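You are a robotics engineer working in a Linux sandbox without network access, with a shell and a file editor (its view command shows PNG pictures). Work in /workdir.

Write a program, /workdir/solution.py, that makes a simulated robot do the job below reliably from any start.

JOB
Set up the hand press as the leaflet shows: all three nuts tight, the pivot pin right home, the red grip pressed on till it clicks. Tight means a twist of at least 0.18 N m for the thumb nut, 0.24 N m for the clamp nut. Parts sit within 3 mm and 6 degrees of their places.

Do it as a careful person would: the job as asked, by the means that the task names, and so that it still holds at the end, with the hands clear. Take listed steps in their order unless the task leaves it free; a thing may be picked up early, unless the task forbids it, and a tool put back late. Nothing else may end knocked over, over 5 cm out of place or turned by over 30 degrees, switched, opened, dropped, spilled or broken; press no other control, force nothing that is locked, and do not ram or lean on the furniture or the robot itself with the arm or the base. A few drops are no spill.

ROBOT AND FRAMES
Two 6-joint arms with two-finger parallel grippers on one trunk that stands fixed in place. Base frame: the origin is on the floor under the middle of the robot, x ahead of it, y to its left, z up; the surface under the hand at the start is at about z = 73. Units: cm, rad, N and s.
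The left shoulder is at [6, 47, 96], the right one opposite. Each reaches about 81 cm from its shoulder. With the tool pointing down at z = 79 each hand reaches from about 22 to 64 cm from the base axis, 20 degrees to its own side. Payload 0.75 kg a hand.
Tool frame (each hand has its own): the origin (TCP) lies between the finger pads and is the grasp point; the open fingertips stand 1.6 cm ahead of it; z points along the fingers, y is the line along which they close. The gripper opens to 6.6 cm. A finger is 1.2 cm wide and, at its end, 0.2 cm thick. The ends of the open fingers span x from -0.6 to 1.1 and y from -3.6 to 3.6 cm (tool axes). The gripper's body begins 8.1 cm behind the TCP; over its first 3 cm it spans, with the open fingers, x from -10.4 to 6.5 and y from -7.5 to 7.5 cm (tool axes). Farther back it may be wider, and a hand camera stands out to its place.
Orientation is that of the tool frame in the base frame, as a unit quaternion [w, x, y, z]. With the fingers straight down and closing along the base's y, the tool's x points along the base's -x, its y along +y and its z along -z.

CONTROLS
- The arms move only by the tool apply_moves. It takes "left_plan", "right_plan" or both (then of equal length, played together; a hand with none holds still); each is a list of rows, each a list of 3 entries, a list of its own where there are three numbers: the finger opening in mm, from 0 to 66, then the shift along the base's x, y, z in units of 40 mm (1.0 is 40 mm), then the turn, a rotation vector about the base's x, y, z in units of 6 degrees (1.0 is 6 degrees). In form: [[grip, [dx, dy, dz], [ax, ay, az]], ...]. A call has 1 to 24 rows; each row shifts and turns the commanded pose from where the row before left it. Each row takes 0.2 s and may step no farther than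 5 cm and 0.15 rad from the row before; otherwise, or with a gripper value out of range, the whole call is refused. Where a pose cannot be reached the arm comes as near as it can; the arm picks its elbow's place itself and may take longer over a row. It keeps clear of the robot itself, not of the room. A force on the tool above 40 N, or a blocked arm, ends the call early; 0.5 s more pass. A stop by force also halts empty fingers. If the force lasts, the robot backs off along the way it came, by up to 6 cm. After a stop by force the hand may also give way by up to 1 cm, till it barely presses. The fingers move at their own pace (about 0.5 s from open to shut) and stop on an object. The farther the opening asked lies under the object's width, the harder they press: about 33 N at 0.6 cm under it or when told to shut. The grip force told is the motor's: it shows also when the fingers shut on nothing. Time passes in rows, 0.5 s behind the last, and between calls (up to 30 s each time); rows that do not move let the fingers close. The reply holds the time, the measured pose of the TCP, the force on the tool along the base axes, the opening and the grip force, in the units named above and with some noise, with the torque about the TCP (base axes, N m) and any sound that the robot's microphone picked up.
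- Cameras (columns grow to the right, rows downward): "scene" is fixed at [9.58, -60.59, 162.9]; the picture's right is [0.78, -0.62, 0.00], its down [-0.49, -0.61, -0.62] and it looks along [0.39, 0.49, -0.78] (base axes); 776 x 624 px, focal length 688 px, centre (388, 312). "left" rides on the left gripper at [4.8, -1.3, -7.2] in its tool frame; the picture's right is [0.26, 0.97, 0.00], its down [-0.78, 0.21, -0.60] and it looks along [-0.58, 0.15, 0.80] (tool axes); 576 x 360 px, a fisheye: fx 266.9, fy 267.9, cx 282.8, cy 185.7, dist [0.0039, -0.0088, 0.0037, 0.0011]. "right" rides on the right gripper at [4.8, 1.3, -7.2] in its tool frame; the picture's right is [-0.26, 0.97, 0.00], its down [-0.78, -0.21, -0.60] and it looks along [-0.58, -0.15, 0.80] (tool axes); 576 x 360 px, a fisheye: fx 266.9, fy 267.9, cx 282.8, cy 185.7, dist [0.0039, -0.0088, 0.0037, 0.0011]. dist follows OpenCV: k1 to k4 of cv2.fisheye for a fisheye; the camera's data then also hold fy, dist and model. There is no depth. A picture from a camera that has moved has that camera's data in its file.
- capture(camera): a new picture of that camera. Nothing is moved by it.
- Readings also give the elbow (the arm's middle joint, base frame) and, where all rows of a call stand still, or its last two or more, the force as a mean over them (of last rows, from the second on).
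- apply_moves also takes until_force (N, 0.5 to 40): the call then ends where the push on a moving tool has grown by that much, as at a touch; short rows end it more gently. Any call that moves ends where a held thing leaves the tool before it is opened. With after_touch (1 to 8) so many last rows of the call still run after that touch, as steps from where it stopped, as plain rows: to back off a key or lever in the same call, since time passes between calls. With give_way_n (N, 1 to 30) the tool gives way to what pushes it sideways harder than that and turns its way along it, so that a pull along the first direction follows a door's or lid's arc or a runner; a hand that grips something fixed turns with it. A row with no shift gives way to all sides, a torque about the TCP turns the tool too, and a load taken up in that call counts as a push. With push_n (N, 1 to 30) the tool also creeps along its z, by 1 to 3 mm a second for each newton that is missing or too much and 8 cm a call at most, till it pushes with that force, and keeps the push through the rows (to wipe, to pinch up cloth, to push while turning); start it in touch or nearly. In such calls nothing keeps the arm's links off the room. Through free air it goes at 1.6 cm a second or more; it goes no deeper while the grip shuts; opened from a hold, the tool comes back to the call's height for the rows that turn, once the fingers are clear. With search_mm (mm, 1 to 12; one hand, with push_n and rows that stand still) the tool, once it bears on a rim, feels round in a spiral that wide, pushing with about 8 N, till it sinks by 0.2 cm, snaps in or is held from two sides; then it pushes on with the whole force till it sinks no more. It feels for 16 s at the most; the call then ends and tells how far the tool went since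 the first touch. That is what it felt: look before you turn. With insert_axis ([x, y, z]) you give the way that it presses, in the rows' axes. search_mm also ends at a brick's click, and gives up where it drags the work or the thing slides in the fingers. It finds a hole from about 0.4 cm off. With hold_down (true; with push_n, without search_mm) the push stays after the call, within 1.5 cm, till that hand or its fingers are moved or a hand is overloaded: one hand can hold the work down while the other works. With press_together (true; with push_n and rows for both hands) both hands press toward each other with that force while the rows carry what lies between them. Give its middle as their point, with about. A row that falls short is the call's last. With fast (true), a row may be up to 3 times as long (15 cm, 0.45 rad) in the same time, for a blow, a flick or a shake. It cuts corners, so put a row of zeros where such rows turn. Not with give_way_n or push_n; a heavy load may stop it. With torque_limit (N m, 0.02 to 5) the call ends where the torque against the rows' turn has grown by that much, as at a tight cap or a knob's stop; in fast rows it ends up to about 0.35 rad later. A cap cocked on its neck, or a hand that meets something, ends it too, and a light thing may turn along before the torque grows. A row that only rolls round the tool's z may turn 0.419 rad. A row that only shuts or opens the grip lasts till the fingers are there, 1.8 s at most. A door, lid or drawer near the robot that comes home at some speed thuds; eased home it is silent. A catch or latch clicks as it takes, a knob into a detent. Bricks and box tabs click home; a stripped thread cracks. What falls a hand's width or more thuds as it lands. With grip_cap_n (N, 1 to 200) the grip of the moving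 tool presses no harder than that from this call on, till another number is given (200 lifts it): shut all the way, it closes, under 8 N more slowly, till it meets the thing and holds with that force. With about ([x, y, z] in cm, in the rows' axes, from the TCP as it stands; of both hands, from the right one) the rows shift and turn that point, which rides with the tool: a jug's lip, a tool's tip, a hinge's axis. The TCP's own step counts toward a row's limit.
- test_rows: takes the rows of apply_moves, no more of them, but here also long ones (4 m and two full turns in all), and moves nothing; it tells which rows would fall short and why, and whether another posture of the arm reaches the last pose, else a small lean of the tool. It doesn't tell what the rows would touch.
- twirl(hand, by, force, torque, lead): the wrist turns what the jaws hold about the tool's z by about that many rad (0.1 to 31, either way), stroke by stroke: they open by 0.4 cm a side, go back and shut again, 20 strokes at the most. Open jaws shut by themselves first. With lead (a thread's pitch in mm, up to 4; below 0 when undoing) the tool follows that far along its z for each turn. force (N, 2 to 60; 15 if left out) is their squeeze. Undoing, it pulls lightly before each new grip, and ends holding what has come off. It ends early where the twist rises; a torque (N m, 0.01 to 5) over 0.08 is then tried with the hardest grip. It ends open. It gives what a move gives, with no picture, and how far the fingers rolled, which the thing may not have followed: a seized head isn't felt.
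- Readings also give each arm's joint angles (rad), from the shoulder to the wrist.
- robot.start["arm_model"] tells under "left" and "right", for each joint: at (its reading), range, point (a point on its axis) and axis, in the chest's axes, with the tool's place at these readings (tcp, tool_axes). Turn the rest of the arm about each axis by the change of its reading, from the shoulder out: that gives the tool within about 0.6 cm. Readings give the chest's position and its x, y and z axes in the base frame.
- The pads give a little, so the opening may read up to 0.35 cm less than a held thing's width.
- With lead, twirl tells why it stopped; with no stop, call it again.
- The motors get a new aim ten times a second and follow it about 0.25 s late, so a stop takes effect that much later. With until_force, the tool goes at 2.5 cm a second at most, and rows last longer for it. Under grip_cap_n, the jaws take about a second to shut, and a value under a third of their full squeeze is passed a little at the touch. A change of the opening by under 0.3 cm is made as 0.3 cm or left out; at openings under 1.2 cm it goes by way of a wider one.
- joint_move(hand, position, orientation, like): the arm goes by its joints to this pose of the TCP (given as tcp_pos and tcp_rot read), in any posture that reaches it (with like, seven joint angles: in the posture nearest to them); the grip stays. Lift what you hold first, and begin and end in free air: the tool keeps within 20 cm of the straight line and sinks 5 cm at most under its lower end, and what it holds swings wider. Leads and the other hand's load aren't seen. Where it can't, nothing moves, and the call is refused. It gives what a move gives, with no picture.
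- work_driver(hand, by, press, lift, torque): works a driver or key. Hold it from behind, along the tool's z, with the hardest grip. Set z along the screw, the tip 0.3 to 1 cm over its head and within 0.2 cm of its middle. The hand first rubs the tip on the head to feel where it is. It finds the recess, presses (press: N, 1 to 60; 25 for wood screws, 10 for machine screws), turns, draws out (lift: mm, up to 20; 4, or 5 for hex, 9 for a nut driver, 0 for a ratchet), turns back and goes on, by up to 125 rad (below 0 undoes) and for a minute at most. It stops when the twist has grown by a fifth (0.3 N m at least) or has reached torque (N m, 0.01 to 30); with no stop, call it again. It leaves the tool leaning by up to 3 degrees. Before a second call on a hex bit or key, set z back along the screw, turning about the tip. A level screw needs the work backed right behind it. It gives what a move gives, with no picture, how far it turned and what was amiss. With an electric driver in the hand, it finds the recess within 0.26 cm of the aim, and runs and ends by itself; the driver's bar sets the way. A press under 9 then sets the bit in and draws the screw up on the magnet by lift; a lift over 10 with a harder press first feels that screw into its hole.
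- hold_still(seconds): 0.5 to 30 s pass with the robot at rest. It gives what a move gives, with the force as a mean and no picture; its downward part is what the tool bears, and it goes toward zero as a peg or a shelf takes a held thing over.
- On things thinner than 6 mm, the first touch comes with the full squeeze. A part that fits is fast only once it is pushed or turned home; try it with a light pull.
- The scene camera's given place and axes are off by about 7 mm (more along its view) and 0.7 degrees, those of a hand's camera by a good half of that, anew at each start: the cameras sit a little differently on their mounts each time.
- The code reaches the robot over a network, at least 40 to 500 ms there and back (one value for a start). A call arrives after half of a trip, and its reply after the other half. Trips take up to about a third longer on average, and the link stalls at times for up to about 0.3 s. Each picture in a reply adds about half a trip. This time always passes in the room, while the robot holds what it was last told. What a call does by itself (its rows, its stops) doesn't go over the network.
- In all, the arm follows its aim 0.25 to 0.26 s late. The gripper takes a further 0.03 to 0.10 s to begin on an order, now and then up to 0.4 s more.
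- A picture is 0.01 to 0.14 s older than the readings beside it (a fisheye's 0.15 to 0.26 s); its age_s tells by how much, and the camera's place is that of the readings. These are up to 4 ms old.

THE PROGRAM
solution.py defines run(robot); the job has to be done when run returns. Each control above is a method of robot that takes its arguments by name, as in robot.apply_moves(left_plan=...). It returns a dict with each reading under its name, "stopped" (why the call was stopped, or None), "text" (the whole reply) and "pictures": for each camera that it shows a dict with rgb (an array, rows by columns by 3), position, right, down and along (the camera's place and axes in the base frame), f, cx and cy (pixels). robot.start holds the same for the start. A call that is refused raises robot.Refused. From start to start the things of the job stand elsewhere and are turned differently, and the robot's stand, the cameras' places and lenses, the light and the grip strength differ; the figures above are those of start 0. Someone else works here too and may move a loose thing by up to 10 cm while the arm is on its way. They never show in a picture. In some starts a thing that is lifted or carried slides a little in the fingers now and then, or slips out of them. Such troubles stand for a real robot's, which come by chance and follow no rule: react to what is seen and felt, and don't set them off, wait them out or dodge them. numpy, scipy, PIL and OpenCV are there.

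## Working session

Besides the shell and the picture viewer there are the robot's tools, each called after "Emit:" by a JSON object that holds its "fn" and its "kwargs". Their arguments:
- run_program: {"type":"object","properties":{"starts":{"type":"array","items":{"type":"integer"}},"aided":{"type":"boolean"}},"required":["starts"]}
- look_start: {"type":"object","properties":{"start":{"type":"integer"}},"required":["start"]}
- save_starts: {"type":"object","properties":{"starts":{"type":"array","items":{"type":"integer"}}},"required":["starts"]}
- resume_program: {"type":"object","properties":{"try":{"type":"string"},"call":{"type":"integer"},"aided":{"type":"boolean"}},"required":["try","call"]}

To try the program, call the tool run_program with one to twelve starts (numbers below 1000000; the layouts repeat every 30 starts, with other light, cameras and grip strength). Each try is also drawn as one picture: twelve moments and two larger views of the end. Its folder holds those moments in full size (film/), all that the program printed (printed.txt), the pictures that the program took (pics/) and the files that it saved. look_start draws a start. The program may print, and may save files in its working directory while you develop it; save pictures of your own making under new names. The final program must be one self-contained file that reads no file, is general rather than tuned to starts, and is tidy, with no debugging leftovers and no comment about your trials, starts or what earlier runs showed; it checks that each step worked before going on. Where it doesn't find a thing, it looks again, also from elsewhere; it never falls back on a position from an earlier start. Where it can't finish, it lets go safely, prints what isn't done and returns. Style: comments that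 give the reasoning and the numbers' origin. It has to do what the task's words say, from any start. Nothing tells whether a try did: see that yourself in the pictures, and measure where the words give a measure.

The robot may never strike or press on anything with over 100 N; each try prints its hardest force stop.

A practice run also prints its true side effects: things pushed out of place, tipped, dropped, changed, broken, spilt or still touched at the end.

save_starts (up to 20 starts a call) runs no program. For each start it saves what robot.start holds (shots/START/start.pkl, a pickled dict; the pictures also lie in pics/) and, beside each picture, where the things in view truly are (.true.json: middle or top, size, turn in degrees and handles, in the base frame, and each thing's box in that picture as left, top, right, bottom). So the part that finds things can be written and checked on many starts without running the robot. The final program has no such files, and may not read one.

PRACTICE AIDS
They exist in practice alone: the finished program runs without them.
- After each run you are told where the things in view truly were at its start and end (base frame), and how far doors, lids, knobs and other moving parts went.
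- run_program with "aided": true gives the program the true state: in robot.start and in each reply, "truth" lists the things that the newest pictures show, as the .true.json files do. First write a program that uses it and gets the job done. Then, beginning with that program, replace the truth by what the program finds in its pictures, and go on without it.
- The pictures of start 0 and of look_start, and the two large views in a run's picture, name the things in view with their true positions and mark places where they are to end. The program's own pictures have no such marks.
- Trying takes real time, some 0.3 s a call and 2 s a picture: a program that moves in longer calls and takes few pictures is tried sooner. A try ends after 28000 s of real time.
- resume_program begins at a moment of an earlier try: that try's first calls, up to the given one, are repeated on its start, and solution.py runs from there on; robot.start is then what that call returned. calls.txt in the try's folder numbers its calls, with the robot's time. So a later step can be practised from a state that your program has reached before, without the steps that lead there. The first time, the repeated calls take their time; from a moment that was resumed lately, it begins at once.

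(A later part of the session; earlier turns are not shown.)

```bash
cd /workdir && cat src/k_fit.py src/l_nuts.py src/m_job.py src/h_eyes.py
```

```text
# ---------------------------------------------------------------- fitting the parts

class Fitter(Hands):
    def tool_at(self, arm, gap):
        """The tool's pose with its load `gap` short of home."""
        return arm.load.short_of(gap) @ inv(arm.in_hand)

    def watch(self, arm, gap):
        """Bring the other hand's camera to where it sees the load from the side."""
        focus = place(arm.load.short_of(gap), arm.load.shape.points)
        self.face(self.other(arm), focus, (15, 26), (20, 60), [arm.camera(arm.q, arm.errors)])

    def line_up(self, arm):
        """Hold the load before its place and measure it. If it has swivelled, the hand may need another side."""
        part = arm.load
        for _ in range(3):
            self.park(self.other(arm))
            self.hover(arm, self.tool_at(arm, part.standoff))
            arm.glide(self.tool_at(arm, part.standoff), rest=True)
            self.watch(arm, part.entry + 0.5)
            self.measure_load(arm)
            q = arm.solve(self.tool_at(arm, [part.slide, part.standoff]))
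            if self.clear(arm, q, 0.05, arm.width + NARROW, [part], alone=True).all() and q[:, 2].min() > 30 * DEG:
                return
            merit, turn = self.holds(arm, part, part.short_of([part.slide]), inv(arm.in_hand)[None],
                                     np.array([arm.width]), (part.slide - part.standoff) * part.way)
            if np.isinf(merit).all():
                break
            self.rise(arm)
            arm.in_hand = arm.in_hand @ inv(part.symmetries[turn.item()])
        raise Setback(f"the {part.name} sits askew in the fingers")

    def enter(self, arm):
        """Get the load started in its place."""
        part = arm.load
        depth = 0.2 if part.pitch else 0.4      # a nut's thread begins 2 mm inside it
        for attempt in range(6):
            if attempt % 2:
                self.measure_load(arm)          # resting on the rim, it shows its miss most plainly
            else:
                self.line_up(arm)
            goal = self.tool_at(arm, part.entry - depth)
            self.jostle()
            if arm.feed(goal, part.way, depth, 0.6 * part.play) > 0.4 * depth and attempt % 2:
                arm.push(part.way, 3, search_mm=3)
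            if (goal - arm.tool())[:3, 3] @ part.way <= 0.4 * depth:
                return self.park(self.other(arm))
            if attempt % 2:
                self.draw_out(arm)
        raise Setback(f"the {part.name} won't go in")

    def draw_out(self, arm):
        part = arm.load
        gap, aside, _ = part.misfit(arm.tool() @ arm.in_hand)
        if aside < 1 and gap < part.standoff:
            arm.withdraw(shifted(arm.tool(), (gap - part.standoff) * part.way), -part.way)
        self.rise(arm)

    def seat(self, arm):
        """Guide a started load home, and a little beyond, so that it surely bears."""
        part = arm.load
        for force in (4, 8):
            if arm.feed(self.tool_at(arm, part.slide - 0.2), part.way, part.standoff, 0.1, force) < 0.45:
                return
            arm.push(part.way, force, search_mm=2)
        raise Setback(f"the {part.name} sticks on its way home")

    def press_till_click(self, arm):
        forces = [14, 19, 24, 30]       # push fits take up to 24 N
        while not any(sound in self.readings.get("heard", "") for sound in ("click", "snap")):
            if not forces:
                raise Setback(f"the {arm.load.name} doesn't click")
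            arm.push(arm.load.way, forces.pop(0), rows=12)

    def examine(self, part):
        """Measure a part that has been let go in its place. Returns how far it is from home."""
        self.jostle()
        part.fitted = True      # so that it follows the base, should that have slid
        views = self.close_ups(part.shape, part.pose, (25, 60))
        self.refit_hosts(part, views)
        doubt = block_diag(np.eye(3) * (part.plainness * DEG) ** 2, 0.1 ** 2 * np.eye(3) + 0.1 * np.outer(part.way, part.way))
        M, evidence = best_of(self.fit_part(part, start, views, doubt)
                              for start in (part.pose, *part.short_of(np.arange(0, part.slide + 0.5, 0.4))))
        if evidence.support < 0.5:
            anyhow = self.refit(part, views, np.diag([15 * DEG * part.plainness] * 3 + [0.8] * 3) ** 2)
            M, evidence = anyhow if anyhow[1].support > evidence.support + 0.1 else (M, evidence)
        gap, aside, turn = part.misfit(M)
        self.move(part, M)
        if evidence.support < 0.35 or aside > 0.3 or turn > 6 * DEG or gap > part.entry + 0.1:
            part.fitted = False
            if evidence.support < 0.45:
                part.lose()
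            raise Setback(f"the {part.name} isn't in its place")
        return gap
# ---------------------------------------------------------------- the nuts

class Wrench(Fitter):
    """Turns nuts with the whole arm. With the wrist alone it can't: they are too far for an upright hand."""
    STEP = 6 * DEG
    TURNS = pose(R=about(Z, -STEP * np.arange(60)))

    def sweeps(self, arm, nut, grasps, most, steady=False):
        """For each turn of the nut and each grasp, how many clockwise steps the hand can make from there.

        `steady` rules out that the shoulder reverses on the way, as its friction then shoves the press.
        """
        q = arm.solve((pose(nut.goal[:3, 3]) @ self.TURNS[:, None] @ grasps).reshape(-1, 4, 4))
        good = arm.reaches(q, 3 * DEG) & (q[:, 2] > 40 * DEG)
        good[good] = self.clear(arm, q[good], 0.1, nut.widths[0] + NARROW, [nut], alone=True, beside=0.6)
        q, good = q.reshape(len(self.TURNS), -1, 6), good.reshape(len(self.TURNS), -1)
        change = np.roll(q, -1, 0) - q
        good &= np.roll(good, -1, 0) & (np.abs(change).max(2) < 20 * DEG)
        if steady:
            good &= change[..., 1] > 0
        runs = np.zeros(good.shape, int)
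        for _ in range(most):
            runs = (np.roll(runs, -1, 0) + 1) * good
        return runs + good * 0.3 * np.cos(q[..., 5]) * np.minimum(q[..., 2], 1)    # camera on top, elbow bent

    def best_stroke(self, nut, most, steady=False):
        """The arm, and its tool's poses relative to the nut's foot, for the longest firm stroke."""
        runs = np.array([self.sweeps(arm, nut, nut.grasps, most, steady) for arm in self.arms])
        a, start, g = np.unravel_index((np.log(runs + 0.1) + 0.5 * nut.merits).argmax(), runs.shape)
        if runs[a, start, g] < 3:
            raise Setback(f"no hand can turn the {nut.name}")
        return self.arms[a], np.roll(self.TURNS, -start, 0)[:round(runs[a, start, g]) + 1] @ nut.grasps[g]

    def start_nut(self, arm):
        """Set the nut on its stud and give it a first stroke, bearing down, so that the thread catches."""
        nut = arm.load
        arm.in_hand = arm.in_hand @ inv(self.TURNS[self.sweeps(arm, nut, inv(arm.in_hand)[None], 15).argmax()])
        self.enter(arm)
        count = round(self.sweeps(arm, nut, inv(arm.in_hand)[None], 15)[0, 0])
        arm.follow(arm.solve(shifted(arm.tool() @ arm.in_hand, -0.15 * Z) @ self.TURNS[:count + 1] @ inv(arm.in_hand)))

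    def strokes(self, nut, arm, stroke):
        """Each time, bring the open hand to the stroke's start, wherever the press now stands; yield its path."""
        def path(lift):
            return shifted(stroke, nut.pose[:3, 3] + lift * Z)

        self.park(self.other(arm))
        arm.opening = nut.widths[0] + NARROW
        self.hover(arm, path(0)[0])
        while True:
            self.jostle()
            self.look(arm)
            if arm.feed(path(0)[0], -Z, 0, 0.1) > 0.4:
                raise Setback(f"the fingers don't get round the {nut.name}")
            yield arm.solve(path(0))
            arm.follow(arm.solve(path(0.5)[::-1]))

    def pinch(self, nut, arm, force):
        arm.grip(0, force)
        if abs(arm.width - nut.widths[0]) > 0.4:
            raise Setback(f"the {nut.name} isn't between the fingers")

    def run_down(self, nut):
        """Spin the nut down to its seat. A light grip slips before it drags the loose base about."""
        gap, force = self.examine(nut), 4
        while gap > 0.06:
            arm, stroke = self.best_stroke(nut, 22)
            advance = nut.pitch * (len(stroke) - 1) / len(self.TURNS)
            for path in itertools.islice(self.strokes(nut, arm, stroke), int(min(gap, 0.4) / advance) + 2):
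                self.pinch(nut, arm, force)
                arm.follow(path)
                arm.grip(nut.widths[0] + NARROW)
                nut.pose = nut.short_of(max(nut.misfit(nut.pose)[0] - advance, 0))
            self.rise(arm)
            before, gap = gap, self.examine(nut)
            if before - gap < 0.4 * min(before, 0.4):
                if gap < 0.16:      # it no longer sinks, and is home as far as pictures can tell
                    return
                if force > 20:
                    nut.fitted = False
                    raise Setback(f"the {nut.name} doesn't run down its thread")
                force *= 2.5

    def tighten(self, nut):
        """Turn with the hardest grip till the twist is well over what is asked.

        The motors' friction shows in the torque, but alike at the same point of each stroke,
        so a stroke with open fingers gives the zero.
        """
        def twist_at(q):
            arm.follow([q])
            return arm.read("ft_torque")[2]

        arm, stroke = self.best_stroke(nut, 8, steady=True)
        strokes = self.strokes(nut, arm, stroke)
        idle = [twist_at(q) for q in next(strokes)[1:]]
        tight = 0
        for path in itertools.islice(strokes, 24):
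            self.pinch(nut, arm, 200)
            twists = []
            for q, zero in zip(path[1:], idle):
                twists.append(twist_at(q) - zero)
                if np.mean([0, *twists][-2:]) > 1.45 * nut.tight:
                    break
            arm.grip(nut.widths[0] + NARROW)
            tight += max(twists) > 1.2 * nut.tight
            if tight == 2:
                return self.rise(arm)
        raise Setback(f"the {nut.name} doesn't get tight")
# ---------------------------------------------------------------- the job

class Job(Wrench):
    TRIES = 7

    def fit(self, part):
        """Bring a part into its place, from wherever the last try left it."""
        if not part.fitted:
            arm = self.fetch(part)
            self.readings.pop("heard", None)
            self.start_nut(arm) if part.pitch else self.enter(arm)
        elif part.pitch or self.is_home(part):
            return
        else:
            arm = self.take_hold(part)
        if not part.pitch:
            self.seat(arm)
        if part.shape is GRIP:
            self.press_till_click(arm)
        gap = part.misfit(arm.tool() @ arm.in_hand)[0]
        self.release(arm)
        part.pose, part.fitted = part.short_of(max(gap, 0)), True
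        self.rise(arm)
        if not part.pitch and not self.is_home(part):
            raise Setback(f"the {part.name} isn't right home")

    def is_home(self, part):
        return self.examine(part) < (0.1 if part.shape is PIN else 0.22)

    def recover(self):
        """Get both hands empty and clear, and find what has gone astray."""
        for arm in sorted(self.arms, key=lambda arm: arm.load is not None):
            if arm.load:
                self.draw_out(arm)
                self.put_aside(arm)
            elif not arm.is_parked:
                if arm.opening == 0:
                    arm.grip(min(OPEN, arm.width + NARROW))
                self.rise(arm)
        self.find_again()

    def persevere(self, step, *parts):
        for attempt in range(self.TRIES):
            try:
                if attempt:
                    self.recover()
                return step(*parts)
            except (Setback, self.robot.Refused) as setback:
                print(f"Setback: {setback}.")
        raise Setback(f"no success in {self.TRIES} tries")

    def steps(self):
        yield "find the parts", self.take_stock
        yield "bring the parts within reach", self.lay_out
        for part in self.parts:
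            yield f"fit the {part.name}", self.screw_on if part.pitch else self.fit, part
            if part.name == "right thumb nut":      # it draws the fence down, which eases the other nut
                other = self.parts[self.parts.index(part) - 1]
                yield f"tighten the {other.name} again", self.tighten, other

    def screw_on(self, nut):
        self.fit(nut)
        self.run_down(nut)
        self.tighten(nut)

    def stand_clear(self):
        for arm in self.arms:
            self.park(arm)

    def work(self, to_do):
        try:
            while to_do:
                self.persevere(*to_do[0][1:])
                del to_do[0]
            print("The press is set up.")
        except Setback:
            print("Not done: " + "; ".join(step[0] for step in to_do) + ".")
        with contextlib.suppress(Setback):
            self.persevere(self.let_go if to_do else self.stand_clear)

    def let_go(self):
        self.recover()
        self.stand_clear()


def run(robot):
    job = Job(robot)
    job.work(list(job.steps()))
# ---------------------------------------------------------------- looking

class Eyes(Cell):
    """Takes pictures from well chosen places and fits the known shapes to them."""

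    def look(self, arm):
        """A picture whose camera is placed by the board and the base; the arm learns from it."""
        rgb, q = arm.capture()
        for holder in self.arms:
            if holder.load:
                holder.load.pose = holder.tool() @ holder.in_hand
        expected, doubt = arm.camera(q, arm.errors), arm.camera_doubt(q)
        own = [place(inv(expected) @ arm.tool(q), points) for points in arm.fingers()]
        view = View(rgb, arm.lens, expected, own + [place(inv(expected), b) for b in self.other(arm).bodies()])
        fits = [self.fit_camera(view, expected, expected, doubt)]
        while len(fits) < 4 and max(fit[0].support for fit in fits) < 0.72 and len(arm.sightings) < 6:
            fits.append(self.fit_camera(view, self.search_camera(view, expected, doubt), expected, doubt))
        evidence, (camera, base), covariance = max(fits, key=lambda fit: fit[0].merit)
        view.pose, view.support = expected, evidence.support
        if view.support > 0.55:
            view.pose, self.base_doubt = camera, covariance[6:, 6:] + planar_doubt(0.03, 0.005)
            self.move(self.base, levelled(base))
            # Take out what the arm knew before, so that it isn't counted twice.
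            news = inv(covariance[:6, :6]) - inv(doubt) + 0.01 * np.eye(6)
            arm.learn(q, nudged(camera, inv(news) @ inv(doubt) @ step_to(expected, camera)), news)
        view.tool = arm.tool(q)
        view.balance(self.hulls())
        return view

    def search_camera(self, view, expected, doubt):
        """The camera pose within the doubt that best lays the board and base on their colours."""
        def rate(steps, blur):
            worlds = view.pose @ inv(nudged(expected, steps))
            found, length = sum(view.rate(t.shape, worlds @ t.pose, blur) for t in (self.board, self.base))
            return found / (length + 600)

        return nudged(expected, evolve(rate, doubt, 1000, (14, 14, 7, 7, 4, 4)))

    def search_part(self, part, start, views, doubt, count=400):
        """The pose within the doubt, which is given at the part's middle, whose outlines show best."""
        def poses(steps):
            return nudged(start @ pose(part.shape.centre), steps) @ pose(-part.shape.centre)

        def rate(steps, blur):
            found, length = sum(view.rate(part.shape, poses(steps), blur) for view in views)
            return found / (length + 60)

        return poses(evolve(rate, doubt, count, (7, 4, 4, 2, 2)))

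    def fit_camera(self, view, start, expected, doubt):
        """Fit the camera and the base together. Returns the evidence, both poses and their covariance."""
        before, prior = np.array([expected, self.base.pose]), inv(block_diag(doubt, self.base_doubt))
        poses, step = np.array([start, self.base.pose]), np.zeros(12)
        for reach in (7, 4, 2, 2, 2):
            view.pose, base = poses = nudged(poses, step.reshape(2, 6))
            self.move(self.base, base)
            eye, evidence = view.pose[:3, 3], Evidence(0, 0)
            for t in self.landmarks:
                slopes = np.c_[-np.eye(6), carried_over(eye - base[:3, 3]) * (self.base in (t, t.host))]
                evidence += view.evidence(t.shape, t.pose, self.hulls([t]), reach, eye).through(slopes)
            covariance = inv(evidence.information + prior)
            step = covariance @ (evidence.pull + prior @ step_to(poses, before).ravel())
        self.move(self.base, before[1])
        return evidence, nudged(poses, step.reshape(2, 6)), covariance

    def fit_part(self, part, start, views, doubt, reaches=(8, 5, 3, 2, 2)):
        """The pose that best fits the views, given the doubt about `start` at the part's middle."""
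        hulls, middle = self.hulls([part]), pose(part.shape.centre)
        M, step = start @ middle, np.zeros(6)
        for reach in reaches:
            M = nudged(M, step)
            evidence = sum((view.evidence(part.shape, M @ inv(middle), hulls, reach, M[:3, 3]) for view in views),
                           Evidence())
            step = inv(evidence.information + inv(doubt)) @ (evidence.pull + inv(doubt) @ step_to(M, start @ middle))
        return nudged(M, step) @ inv(middle), evidence

    def refit(self, part, views, doubt):
        starts = [part.pose, self.search_part(part, part.pose, views, doubt)]
        return best_of(self.fit_part(part, M, views, doubt) for M in starts)

    def viewpoints(self, arm, points, distances, elevations, besides=()):
        """Joint angles from which the arm sees the points, best first; unlike the cameras `besides` is good."""
        count, centre = 2500, points.mean(0)
        outward = about(Z, random.uniform(0, 2 * np.pi, count)) @ about(Y, -random.uniform(*elevations, count) * DEG) @ X
        slant = rot(random.normal(size=(count, 3)) * [0.3, 0.2, 0])
        axes = turn_onto(Z, -outward) @ about(Z, random.uniform(0, 2 * np.pi, count)) @ slant
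        cameras = pose(centre + outward * random.uniform(*distances, (count, 1)), axes)
        q = arm.solve(cameras @ inv(arm.mount))
        keep = arm.reaches(q, 3 * DEG)
        q, cameras, outward = q[keep], cameras[keep], outward[keep]
        if not len(q):
            return
        area = arm.lens.open_area([place(inv(arm.mount), p) for p in arm.fingers()])
        in_picture = lookup(blurred(area, 12) > 0.9, arm.lens.project(place(inv(cameras), points)))
        hulls = [h for h in self.hulls() if outside(h, points).mean() > 0.3]
        hulls = grown(hulls, -0.1) + grown([hull_of(b) for b in self.other(arm).bodies()], 0.3)
        merit = (in_picture & ~hidden(cameras[:, None, :3, 3], points, hulls)).mean(1)
        merit += 0.2 * lookup(area, arm.lens.project(place(inv(cameras) @ self.base.pose, BASE.points))).mean(1)
        for camera in besides:
            merit *= 0.3 + 0.7 * np.sin(angle(outward, camera[:3, 3] - centre)).clip(0, 0.8) / 0.8
        merit -= 0.03 * np.abs(q - arm.q).max(1) + 0.1 * norm(cameras[:, :3, 3] - centre, axis=1) / distances[0]
        for best in np.array_split(np.argsort(-merit), len(q) // 40 + 1):
            yield from q[best[self.clear(arm, q[best], self.TRAVEL_ROOM)]]

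    def face(self, arm, points, distances, elevations=(30, 85), besides=()):
        for patience, q in zip((0, 0, 0, 40, 40, 100, 100, 300), self.viewpoints(arm, points, distances, elevations, besides)):
            with contextlib.suppress(NoWay):
                return self.travel(arm, q, patience)
        raise NoWay("no place to look from")

    def find_press(self):
        """Look from high above until each arm has seen where the board and the base are."""
        for arm in self.arms:
            arm.jump(arm.parked)
        for arm in self.arms:
            for attempt in range(6):
                turn = about(Z, -arm.sign * (0.9 + 0.15 * attempt * (-1) ** attempt)) @ about(Y, np.pi - 0.3)
                arm.jump(inverse(inv(arm.stand) @ pose([42, arm.sign * (10 + 2 * attempt), 108], turn)))
                self.look(arm)
                if arm.sightings:
                    break
            else:
                raise Setback("the press's base is not to be seen")
            arm.jump(arm.parked)
        self.ground = self.lay_out_room()
```

```bash
cd /workdir && cat src/i_part.py src/i_seek.py
```

```text
# ---------------------------------------------------------------- the job's parts

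class Part(Thing):
    """A loose part: where it belongs, which turns leave it the same, and how it can lie and be held.

    It goes into its place along `way`, meets the press `entry` before it is home, with `play` to
    each side, and may slide the last `slide` by itself. A pinch is (point, closing direction, width); the hand may be
    tilted about that direction. `tips` are the turns, in degrees, by which it can fall over or lean.
    """
    PAD_MIDDLE = 0.35               # the tool's x at the middle of a pad
    BITES = (0.2, 0.7, 1.1)         # the tool's z at the pinch; the fingers end at 1.62

    def __init__(self, name, shape, host, seat, entry, play, pinches, turns=36, flips=False, tips=(), slide=0.0,
                 pitch=0.0, tight=0.0):
        super().__init__(name, shape, None, host, seat)
        self.entry, self.play, self.slide, self.round = entry, play, slide, turns > 4
        self.pitch, self.tight, self.last_seen = pitch, tight, np.zeros(3)
        self.plainness = 0.02 if shape is SPRING else 1     # how well its tilt shows; slanting coils feign one
        self.symmetries = pose(R=about(Z, np.arange(turns) * 2 * np.pi / turns))
        if flips:
            over = turned(np.eye(4), about(X, np.pi), shape.centre)
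            self.symmetries = np.concatenate([self.symmetries, self.symmetries @ over])
        self.rests = [pose([*-(R @ shape.centre)[:2], -(shape.vertices @ R[2]).min()], R)
                      for R in rot(np.array([0 * Z, *tips]) * DEG)]
        grasps = []
        for (point, closing, width), bite in itertools.product(pinches, self.BITES):
            approach = -X if closing[2] else -Z
            downward = np.transpose([np.cross(closing, approach), closing, approach])
            tilted = about(closing, np.arange(-180, 180, 6) * DEG) @ downward
            tools = pose(point, tilted) @ pose([-self.PAD_MIDDLE, 0, -bite])
            hand = np.vstack(both_fingers(np.vstack([FINGERTIP, FINGER_ROOT]), width + 0.9) + PALM[:3])
            off_middle = norm((point - shape.centre)[:2])
            grasps += [(tool, width, 2 * self.firmness(tool, width) - 0.1 * off_middle)
                       for tool in tools[shape.distance(place(tools, hand)).min(1) > 0.25]]
        self.grasps, self.widths, self.merits = map(np.array, zip(*grasps))

    def firmness(self, tool, width):
        """From 0 to 1: the wider the patch that a pad touches, the less the part can swivel."""
        patch = PAD[self.shape.distance(place(tool, PAD + Y * (width / 2 - 0.08))) < 0]
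        return np.tanh(norm(patch - patch.mean(0), axis=1).mean() / 0.5) if len(patch) else 0.0

    def yaws(self, rest, degrees):
        return np.arange(0, 1 if self.round and abs(rest[2, 2]) > 0.99 else 360, degrees) * DEG

    def turn_between(self, M, poses):
        traces = np.einsum("sij,...ij->...s", (M @ self.symmetries)[:, :3, :3], poses[..., :3, :3])
        return np.arccos(np.clip((traces.max(-1) - 1) / 2, -1, 1))

    def laid_flat(self, M, level):
        """The pose next to M in which it rests on a floor at that level."""
        turns = (M @ self.symmetries)[:, :3, :3]
        i, k = np.unravel_index((turns[:, 2] @ np.array(self.rests)[:, 2, :3].T).argmax(), (len(turns), len(self.rests)))
        R = turn_onto(turns[i] @ self.rests[k][2, :3], Z) @ turns[i]
        return pose([*(place(M, self.shape.centre) - R @ self.shape.centre)[:2], level + self.rests[k][2, 3]], R)

    def seen_from_above(self, rest):
        """Points on its upper side, and points just as high in the air beside it."""
        feet = grid(*[np.arange(-9, 9, 0.3)] * 2, [0])
        spans = [passage(solid.moved(rest).hull, feet, Z) for solid in self.shape.solids]
        heights = np.max([np.where(bottom < top, top, 0) for bottom, top in spans], axis=0)
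        inside = heights > 0
        gap, nearest = cKDTree(feet[inside]).query(feet)
        feet[:, 2] = heights[inside][nearest] - 0.1
        if self.shape.colour != "steel":    # whose sides only mirror the board
            feet[inside, 2] *= random.uniform(0.6, 1, inside.sum())
        return [random.permutation(feet[chosen])[:50] for chosen in (inside, (gap > 0.4) & (gap < 1.2))]

    @property
    def way(self):
        return -self.goal[:3, 2]

    def misfit(self, M):
        """How far the pose is short of home, how far beside the way there, and how much it is turned."""
        shift = place(M - self.goal, self.shape.centre)
        tilt = angle((M @ self.symmetries)[:, :3, 2], -self.way).min()
        return -shift @ self.way, norm(np.cross(shift, self.way)), tilt if self.round else self.turn_between(M, self.goal)

    def lose(self):
        self.last_seen, self.pose, self.fitted = self.centre, None, False

    def short_of(self, gap):
        return shifted(self.goal, np.multiply.outer(gap, -self.way))

    @property
    def standoff(self):
        """How far from home it is quite free of the press; the spindle stands over the column."""
        return self.entry + 1.0 + (SPINDLE_TOP - COLUMN_TOP) * (self.shape in (SPACER, HEAD))


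def column_of(base):
    """The column and studs are fixed to the base, and the column is a handle by which to move it."""
    pinches = [((COLUMN_X, 0, 5.5), about(Z, k * np.pi / 4) @ Y, 2 + 0.7 * (k % 2)) for k in range(8)]
    posts = Part("column", POSTS, base, np.eye(4), 0, 0, pinches, turns=1)
    posts.pose, posts.fitted = base.pose, True
    return posts


def list_parts(base):
    """The parts in the leaflet's order. Each height is the sum of what lies beneath."""
    def on_column(z):
        return base, pose([COLUMN_X, 0, z])

    def across(width, *heights):
        return [((0, 0, z), Y, width) for z in heights]

    def either_way(*pinches):
        return [(point, sign * closing, width) for point, closing, width in pinches for sign in (1, -1)]

    head = Part("head", HEAD, *on_column(7.5), 8.1, 0.07,
                either_way(((-4.9, 0, 5.6), Y, 3.6), ((-5.6, 1, 5), X, 3.2), ((-5.6, -1, 5), X, 3.2),
                           ((0, 1, 7.6), X, 3.6), ((0, -1, 7.6), X, 3.6)), turns=1, tips=[90 * X, -90 * X])
    lever = Part("lever", LEVER, head, pose([-9.02, 0, 6.2]), 2.4, 0.08,
                 either_way(((-0.5, 0, 1.15), Y, 1.36), ((-3.39, 0, 5.5), X, 0.96)), turns=1, tips=[90 * X, -90 * X])
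    return [
        Part("fence", FENCE, base, pose([STUD_X, 0, PLATE_TOP], about(Z, np.pi / 2)), 2.0, 0.06,
             [((x, 0, z), Y, 2.2) for x in (0, -2.5, 2.5, -4, 4) for z in (0.8, 1.0)], turns=2, flips=True, tips=[90 * X]),
        Part("die", DIE, base, pose([DIE_X, 0, 0.9]), 1.1, 0.06, across(2.58, 1.9, 2.1), tips=[90 * Y, 180 * Y]),
        Part("spacer", SPACER, *on_column(PLATE_TOP), 13.6, 0.08,
             across(3.2, 2.75, 4.3, 4.9) + [((0, 0, 4.5), unit(X + Y), 4.28)]
             + either_way(((0.9, 0, 4.3), Y, 3.2), ((0.9, 0, 2.75), Z, 5.5)),
             turns=4, flips=True, tips=[90 * Y], slide=1.0),
        *[Part(f"{side} thumb nut", THUMB_NUT, base, pose([STUD_X, y, 3.2]), 0.8, 0.06, across(2.45, 0.7, 0.8, 0.9, 1.0),
               flips=True, tips=[90 * Y], pitch=0.1, tight=0.18)
          for side, y in (("left", STUD_Y), ("right", -STUD_Y))],
        head,
        Part("washer", WASHER, *on_column(15.9), 1.3, 0.05, across(3.0, 0.2), flips=True, slide=0.8),
        Part("clamp nut", CLAMP_NUT, *on_column(16.3), 0.9, 0.06, across(3.4, 1.0, 1.25), tips=[90 * Y],
             pitch=0.125, tight=0.24),
        Part("spring", SPRING, head, pose([-10.5, 0, 2.8]), 0.5, 0.1, across(2.12, 1.3, 1.55) + [((0, 0, 1.1), Z, 2.2)],
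             flips=True, tips=[90 * Y]),
        Part("ram", RAM, head, pose([-10.5, 0, -3]), 8.0, 0.15, across(2.38, 8.4, 8.7), tips=[86 * Y, 70 * Y]),
        lever,
        Part("pivot pin", PIN, head, pose([-5.8, 2.4, 7.2], about(X, np.pi / 2)), 4.2, 0.2, across(1.58, 4.9, 5.2),
             tips=[84 * Y, 90 * Y]),
        Part("red grip", GRIP, lever, pose([-3.39, 0, 3.45]), 4.05, 0.1, across(2.33, 3.2, 4.6), tips=[90 * Y])]
# ---------------------------------------------------------------- finding the loose parts

class Haze:
    """The space over the table in cells, each with the percentage of the views that see a colour through it."""
    CELL, CORNER, SIZE = 0.4, np.array([BOARD_X[0] - 4, -52, TABLE]), (124, 260, 28)
    RIM = 22            # cells; half the length of the longest part and a little more

    def __init__(self, views, things, floor):
        self.cells = grid(*[np.float32(start + self.CELL * np.arange(n)) for start, n in zip(self.CORNER, self.SIZE)])
        self.feet = self.cells.reshape(*self.SIZE, 3)[:, :, :1] * [1, 1, 0]
        self.things = [*things, Thing("drop", DROP, np.eye(4))]
        self.ground, self.sights, self.known = -floor.room(self.feet, 0), [], {}
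        for view in views:
            self.add(view)

    def add(self, view):
        away = norm(self.cells - np.float32(view.pose[:3, 3]), axis=1)
        near = np.int32(np.flatnonzero(away < 52))
        pixels = np.vstack([np.int16(view.pixels(cells) + 0.5) for cells in np.array_split(self.cells[near], 16)])
        seen, (rows, columns) = lookup(view.open, pixels), view.lens.rays.shape[:2]
        self.sights.append(types.SimpleNamespace(
            view=view, cells=near[seen], away=np.uint8(away[near[seen]]), rays=np.uint16(pixels[seen] // 3 @ [1, columns]),
            ranges=np.full(rows * columns, 99, np.uint8), colours=np.full(rows * columns, "wood", object)))
        for thing in self.things:
            self.cover(self.sights[-1], thing)

    def explain(self, thing):
        self.things.append(thing)
        for sight in self.sights:
            self.cover(sight, thing)

    def cover(self, sight, thing):
        """A known thing hides what is behind it, and its own colour is no sign of another."""
        camera, self.known = inv(thing.pose) @ sight.view.pose, {}
        rays, toward = sight.view.lens.rays.reshape(-1, 3) @ camera[:3, :3].T, thing.shape.centre - camera[:3, 3]
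        near = np.flatnonzero(toward @ toward - (rays @ toward) ** 2 < (thing.shape.radius + 0.5) ** 2)
        for hull in grown([solid.hull for solid in thing.shape.solids], 0.3):
            enter, leave = passage(hull, camera[:3, 3], rays[near])
            hit = (enter > 0) & (enter < np.minimum(leave, sight.ranges[near]))
            sight.ranges[near[hit]], sight.colours[near[hit]] = enter[hit] + 1, thing.shape.colour

    def shares(self, colour):
        if colour not in self.known:
            total, count = np.zeros((2, np.prod(self.SIZE)), np.float32)
            for s in self.sights:
                # Any thing's edges may glitter.
                telling = s.colours == "wood" if colour == "glitter" else (s.colours != colour) & (s.colours != "motley")
                weight = (s.away < (s.ranges * telling)[s.rays]) * (35 / np.float32(np.maximum(s.away, 20))) ** 2
                small = cv2.resize(s.view.likeness(colour), s.view.lens.rays.shape[1::-1], interpolation=cv2.INTER_AREA)
                total[s.cells] += weight * small.ravel()[s.rays]
                count[s.cells] += weight
            shares = np.int16(100 * total / (count + 0.4)).reshape(self.SIZE).transpose(2, 0, 1)
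            self.known[colour] = np.pad(shares, [(0, 0)] + [(self.RIM, self.RIM)] * 2, "edge").copy()
        return self.known[colour]

    def guesses(self, part):
        """Poses in which the part's upper side has its colour and the air beside it hasn't.

        They come as a few for each place, and the best place first.
        """
        def mean_at(points):
            cells = np.round((points - TABLE * Z) / self.CELL).astype(int) + [self.RIM, self.RIM, 0]
            cells = cells.clip(0, [2 * self.RIM, 2 * self.RIM, self.SIZE[2] - 1])
            return sum(shares[k, i:i + self.SIZE[0], j:j + self.SIZE[1]] for i, j, k in cells) // len(cells)

        shares, poses, contrasts = self.shares(part.shape.colour), [], []
        for rest in part.rests:
            top, beside = part.seen_from_above(rest)
            # It lies on the table, the board or the base, or up to 1 cm higher on a holder or an edge.
            for level, yaw in grid([TABLE, 0, 0.8, PLATE_TOP], part.yaws(rest, 12)):
                M, possible = pose(level * Z, about(Z, yaw)), np.abs(level - self.ground - 0.45) < 0.6
                contrasts.append(np.int8(mean_at(place(M, top)) - mean_at(place(M, beside))) * possible)
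                poses.append(M @ rest)
        poses, contrasts = np.array(poses), np.array(contrasts)
        best = blurred(contrasts.max(0), 0.5)
        peaks = np.argwhere((best > 12) & (best == cv2.dilate(best, np.ones((9, 9)))))
        found = []
        for i, j in sorted(peaks, key=lambda peak: -best[tuple(peak)])[:6]:
            nearby = contrasts[:, max(i - 2, 0):i + 3, max(j - 2, 0):j + 3].max((1, 2)) / best[i, j]
            # Colour hardly tells a part from the same part turned end for end, and most stand upright.
            nearby[part.turn_between(pose(R=about(Z, np.pi)) @ poses[nearby.argmax()], poses) < 5 * DEG] += 0.3
            nearby += 0.15 * poses[:, 2, 2]
            found.append([])
            while len(found[-1]) < 3 and nearby.max() > 0.7:
                M = poses[nearby.argmax()]
                found[-1].append(shifted(M, self.feet[i, j, 0]))
                nearby[part.turn_between(M, poses) < 40 * DEG] = 0
        return found


@dataclasses.dataclass
class Sighting:
    """A fit of a part at a place where its colour shows."""
    part: Part
    spot: np.ndarray
    pose: np.ndarray
    evidence: Evidence

    def overlaps(self, shape, M):
        return (shape.distance(place(inv(M) @ self.pose, self.part.shape.points)) < 0.2).mean() > 0.3


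class Finder(Eyes):
    # The table ends 3.5 cm before the board; parts stand up to a hand's width behind and beside it.
    AREA = grid(np.arange(BOARD_X[0] - 3, BOARD_X[1] + 9, 3), np.arange(-45, 46, 3), [2.2])

    @property
    def floor(self):
        return Relief([t.shape.solids[0].moved(t.pose) for t in (self.board, self.base, self.leaflet) if t.pose is not None])

    def survey(self, area):
        """Pictures that show each point of the area two or three times."""
        views, wanted = [], np.full(len(area), 2.6)
        for arm in self.arms:
            own, cameras = np.array([self.nearer_arm(point) is arm for point in area]), []
            while (wanted[own] > 0.9).sum() > 2:
                patches = (norm(area[:, None] - area, axis=2) < 15) & own & (wanted > 0.5)
                patch = patches[(patches @ wanted ** 2).argmax()]
                self.park(self.other(arm))
                self.face(arm, area[patch], (26, 35), (48, 88), cameras[-1:])
                view = self.look(arm)
                cameras.append(view.pose)
                wanted[patch] -= 0.25       # so that points which no camera can see are given up
                if view.support > 0.55 or len(arm.sightings) > 5:
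                    views.append(view)
                    wanted -= view.shows(area, self.hulls()) * above(-norm(area - view.pose[:3, 3], axis=1), -44, 5)
        return views

    def close_ups(self, shape, M, elevations=(35, 85)):
        points, views = place(M, shape.points), []
        arm = self.nearer_arm(points.mean(0))
        self.park(self.other(arm))
        for _ in range(2):
            self.face(arm, points, (13 + shape.radius, 25 + shape.radius), elevations, [view.pose for view in views])
            views.append(self.look(arm))
        return views

    def locate_large(self, thing, start, views, doubt):
        def rate(steps, blur):
            found, length = sum(view.rate(thing.shape, nudged(start, steps), blur) for view in views)
            return found / (length + 600)

        starts = [nudged(start, evolve(rate, doubt, 1000, (14, 14, 14, 7, 7, 4))) for _ in range(2)]
        return best_of(self.fit_part(thing, M, views, planar_doubt(3, 1)) for M in starts)

    def locate(self, part, starts, views):
        """Fit a loose part: at rest on the floor, unless a raised or a leaning pose is plainly better."""
        def fit(start, doubt, count):
            return self.fit_part(part, self.search_part(part, start, views, doubt, count), views, doubt, (4, 3, 2, 2))

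        points, floor, hulls = place(starts[0], part.shape.points), self.floor, grown(self.hulls([part]), -0.3)
        views = [view for view in views if view.shows(points, hulls).mean() > 0.3]
        views = sorted(views, key=lambda view: norm(view.pose[:3, 3] - points.mean(0)))[:3]
        if not views:
            return starts[0], Evidence()
        shift = 0.25 + 0.06 * part.shape.radius
        free = best_of(fit(M, np.diag([10 * DEG] * 3 + [shift, shift, 0.4]) ** 2, 400) for M in starts)
        levels = np.unique(-floor.room(place(free[0], part.shape.points[:, None]) * [1, 1, 0], 0).round(1))[:2]
        best = best_of(fit(part.laid_flat(M, level), planar_doubt(6, shift), 120)
                       for M in (*starts, free[0]) for level in levels)
        if free[1].merit > best[1].merit:
            raised = part.laid_flat(free[0], 0)
            raised[2, 3] += place(free[0] - raised, part.shape.centre)[2]
            for other in (fit(raised, planar_doubt(3, 0.2) + np.diag([0] * 5 + [0.04]), 120), free):
                best = other if other[1].merit > 1.15 * max(best[1].merit, 0) + 2 else best
        # It neither sinks into the floor nor floats higher than the holders would bear it.
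        return best if -0.4 < floor.room(place(best[0], part.shape.points), 0) < 1.1 else (best[0], Evidence())

    def recognise(self, views):
        """Place the missing parts. Where several fit one place the best has it; doubtful ones get close-ups."""
        haze, sightings, inspected, depth = Haze(views, self.present([self.board]), self.floor), [], [], 2
        while self.missing and depth <= 6:
            for part in self.missing:
                for starts in haze.guesses(part)[:depth]:
                    spot = place(starts[0], part.shape.centre)
                    if not any(s.part is part and norm(s.spot - spot) < 0.9 for s in sightings):
                        sightings.append(Sighting(part, spot, *self.locate(part, starts, views)))
                        if sightings[-1].evidence.support > 0.78:
                            break
            count, doubtful = len(self.missing), []
            for s in sorted(sightings, key=lambda s: -s.evidence.merit):
                rivals = [(t.shape, t.pose) for t in self.present(self.landmarks)] + [
                    (d.part.shape, d.pose) for d in doubtful]
                if s.part.pose is None and not any(s.overlaps(*rival) for rival in rivals):
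                    close = any(norm(s.spot - spot) < 4 for spot in inspected)
                    if s.evidence.found > (0.53 if close else 0.68) * (s.evidence.expected + 8):
                        s.part.pose = s.pose
                        haze.explain(s.part)
                    elif not close and s.evidence.support > 0.3:
                        doubtful.append(s)
            if len(self.missing) < count:
                continue
            if doubtful and len(inspected) < 2 * depth - 2:
                s = max(doubtful, key=lambda s: s.evidence.support)
                views, inspected = views + self.close_ups(s.part.shape, s.pose), inspected + [s.spot]
                for view in views[len(haze.sights):]:
                    haze.add(view)
                sightings = [other for other in sightings if norm(other.spot - s.spot) >= 4]
            else:
                depth += 2

    def find_all(self):
        self.find_press()
        views = self.survey(self.AREA)
        # The leaflet stands somewhere behind the board, and the arms must keep off it.
        doubt = planar_doubt(12, 4) + np.diag([0, 0, 0, 0, 25, 0]) ** 2
        M, evidence = self.locate_large(self.leaflet, pose([BOARD_X[1] + 8, 0, TABLE]), views, doubt)
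        if evidence.support > 0.45:
            self.leaflet.pose = M
        self.ground = self.lay_out_room()
        self.recognise(views)

    def take_stock(self):
        if len(self.missing) == len(self.parts):
            self.find_all()
        if self.missing:
            raise Setback(f"the {self.missing[0].name} is not to be seen")

    def find_again(self):
        """Search for what is missing, first round where it was. Other parts may have been moved as well."""
        for radius in (13, 99):
            if self.missing:
                views = self.survey(self.AREA[norm((self.AREA - self.missing[0].last_seen)[:, :2], axis=1) < radius])
                for part in self.parts:
                    if part.pose is not None and not part.fitted:
                        evidence = self.fit_part(part, part.pose, views, planar_doubt(1, 0.1), (3, 2))[1]
                        if evidence.found < 0.42 * (evidence.expected - 15):
                            part.lose()
                if views:
                    self.recognise(views)

    def check(self, part):
        """Look closely at a loose part that may have shifted."""
        M, evidence = self.locate(part, [part.pose], self.close_ups(part.shape, part.pose))
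        if evidence.support < 0.5:
            part.lose()
            raise Setback(f"the {part.name} isn't where it was left")
        part.pose = M
```

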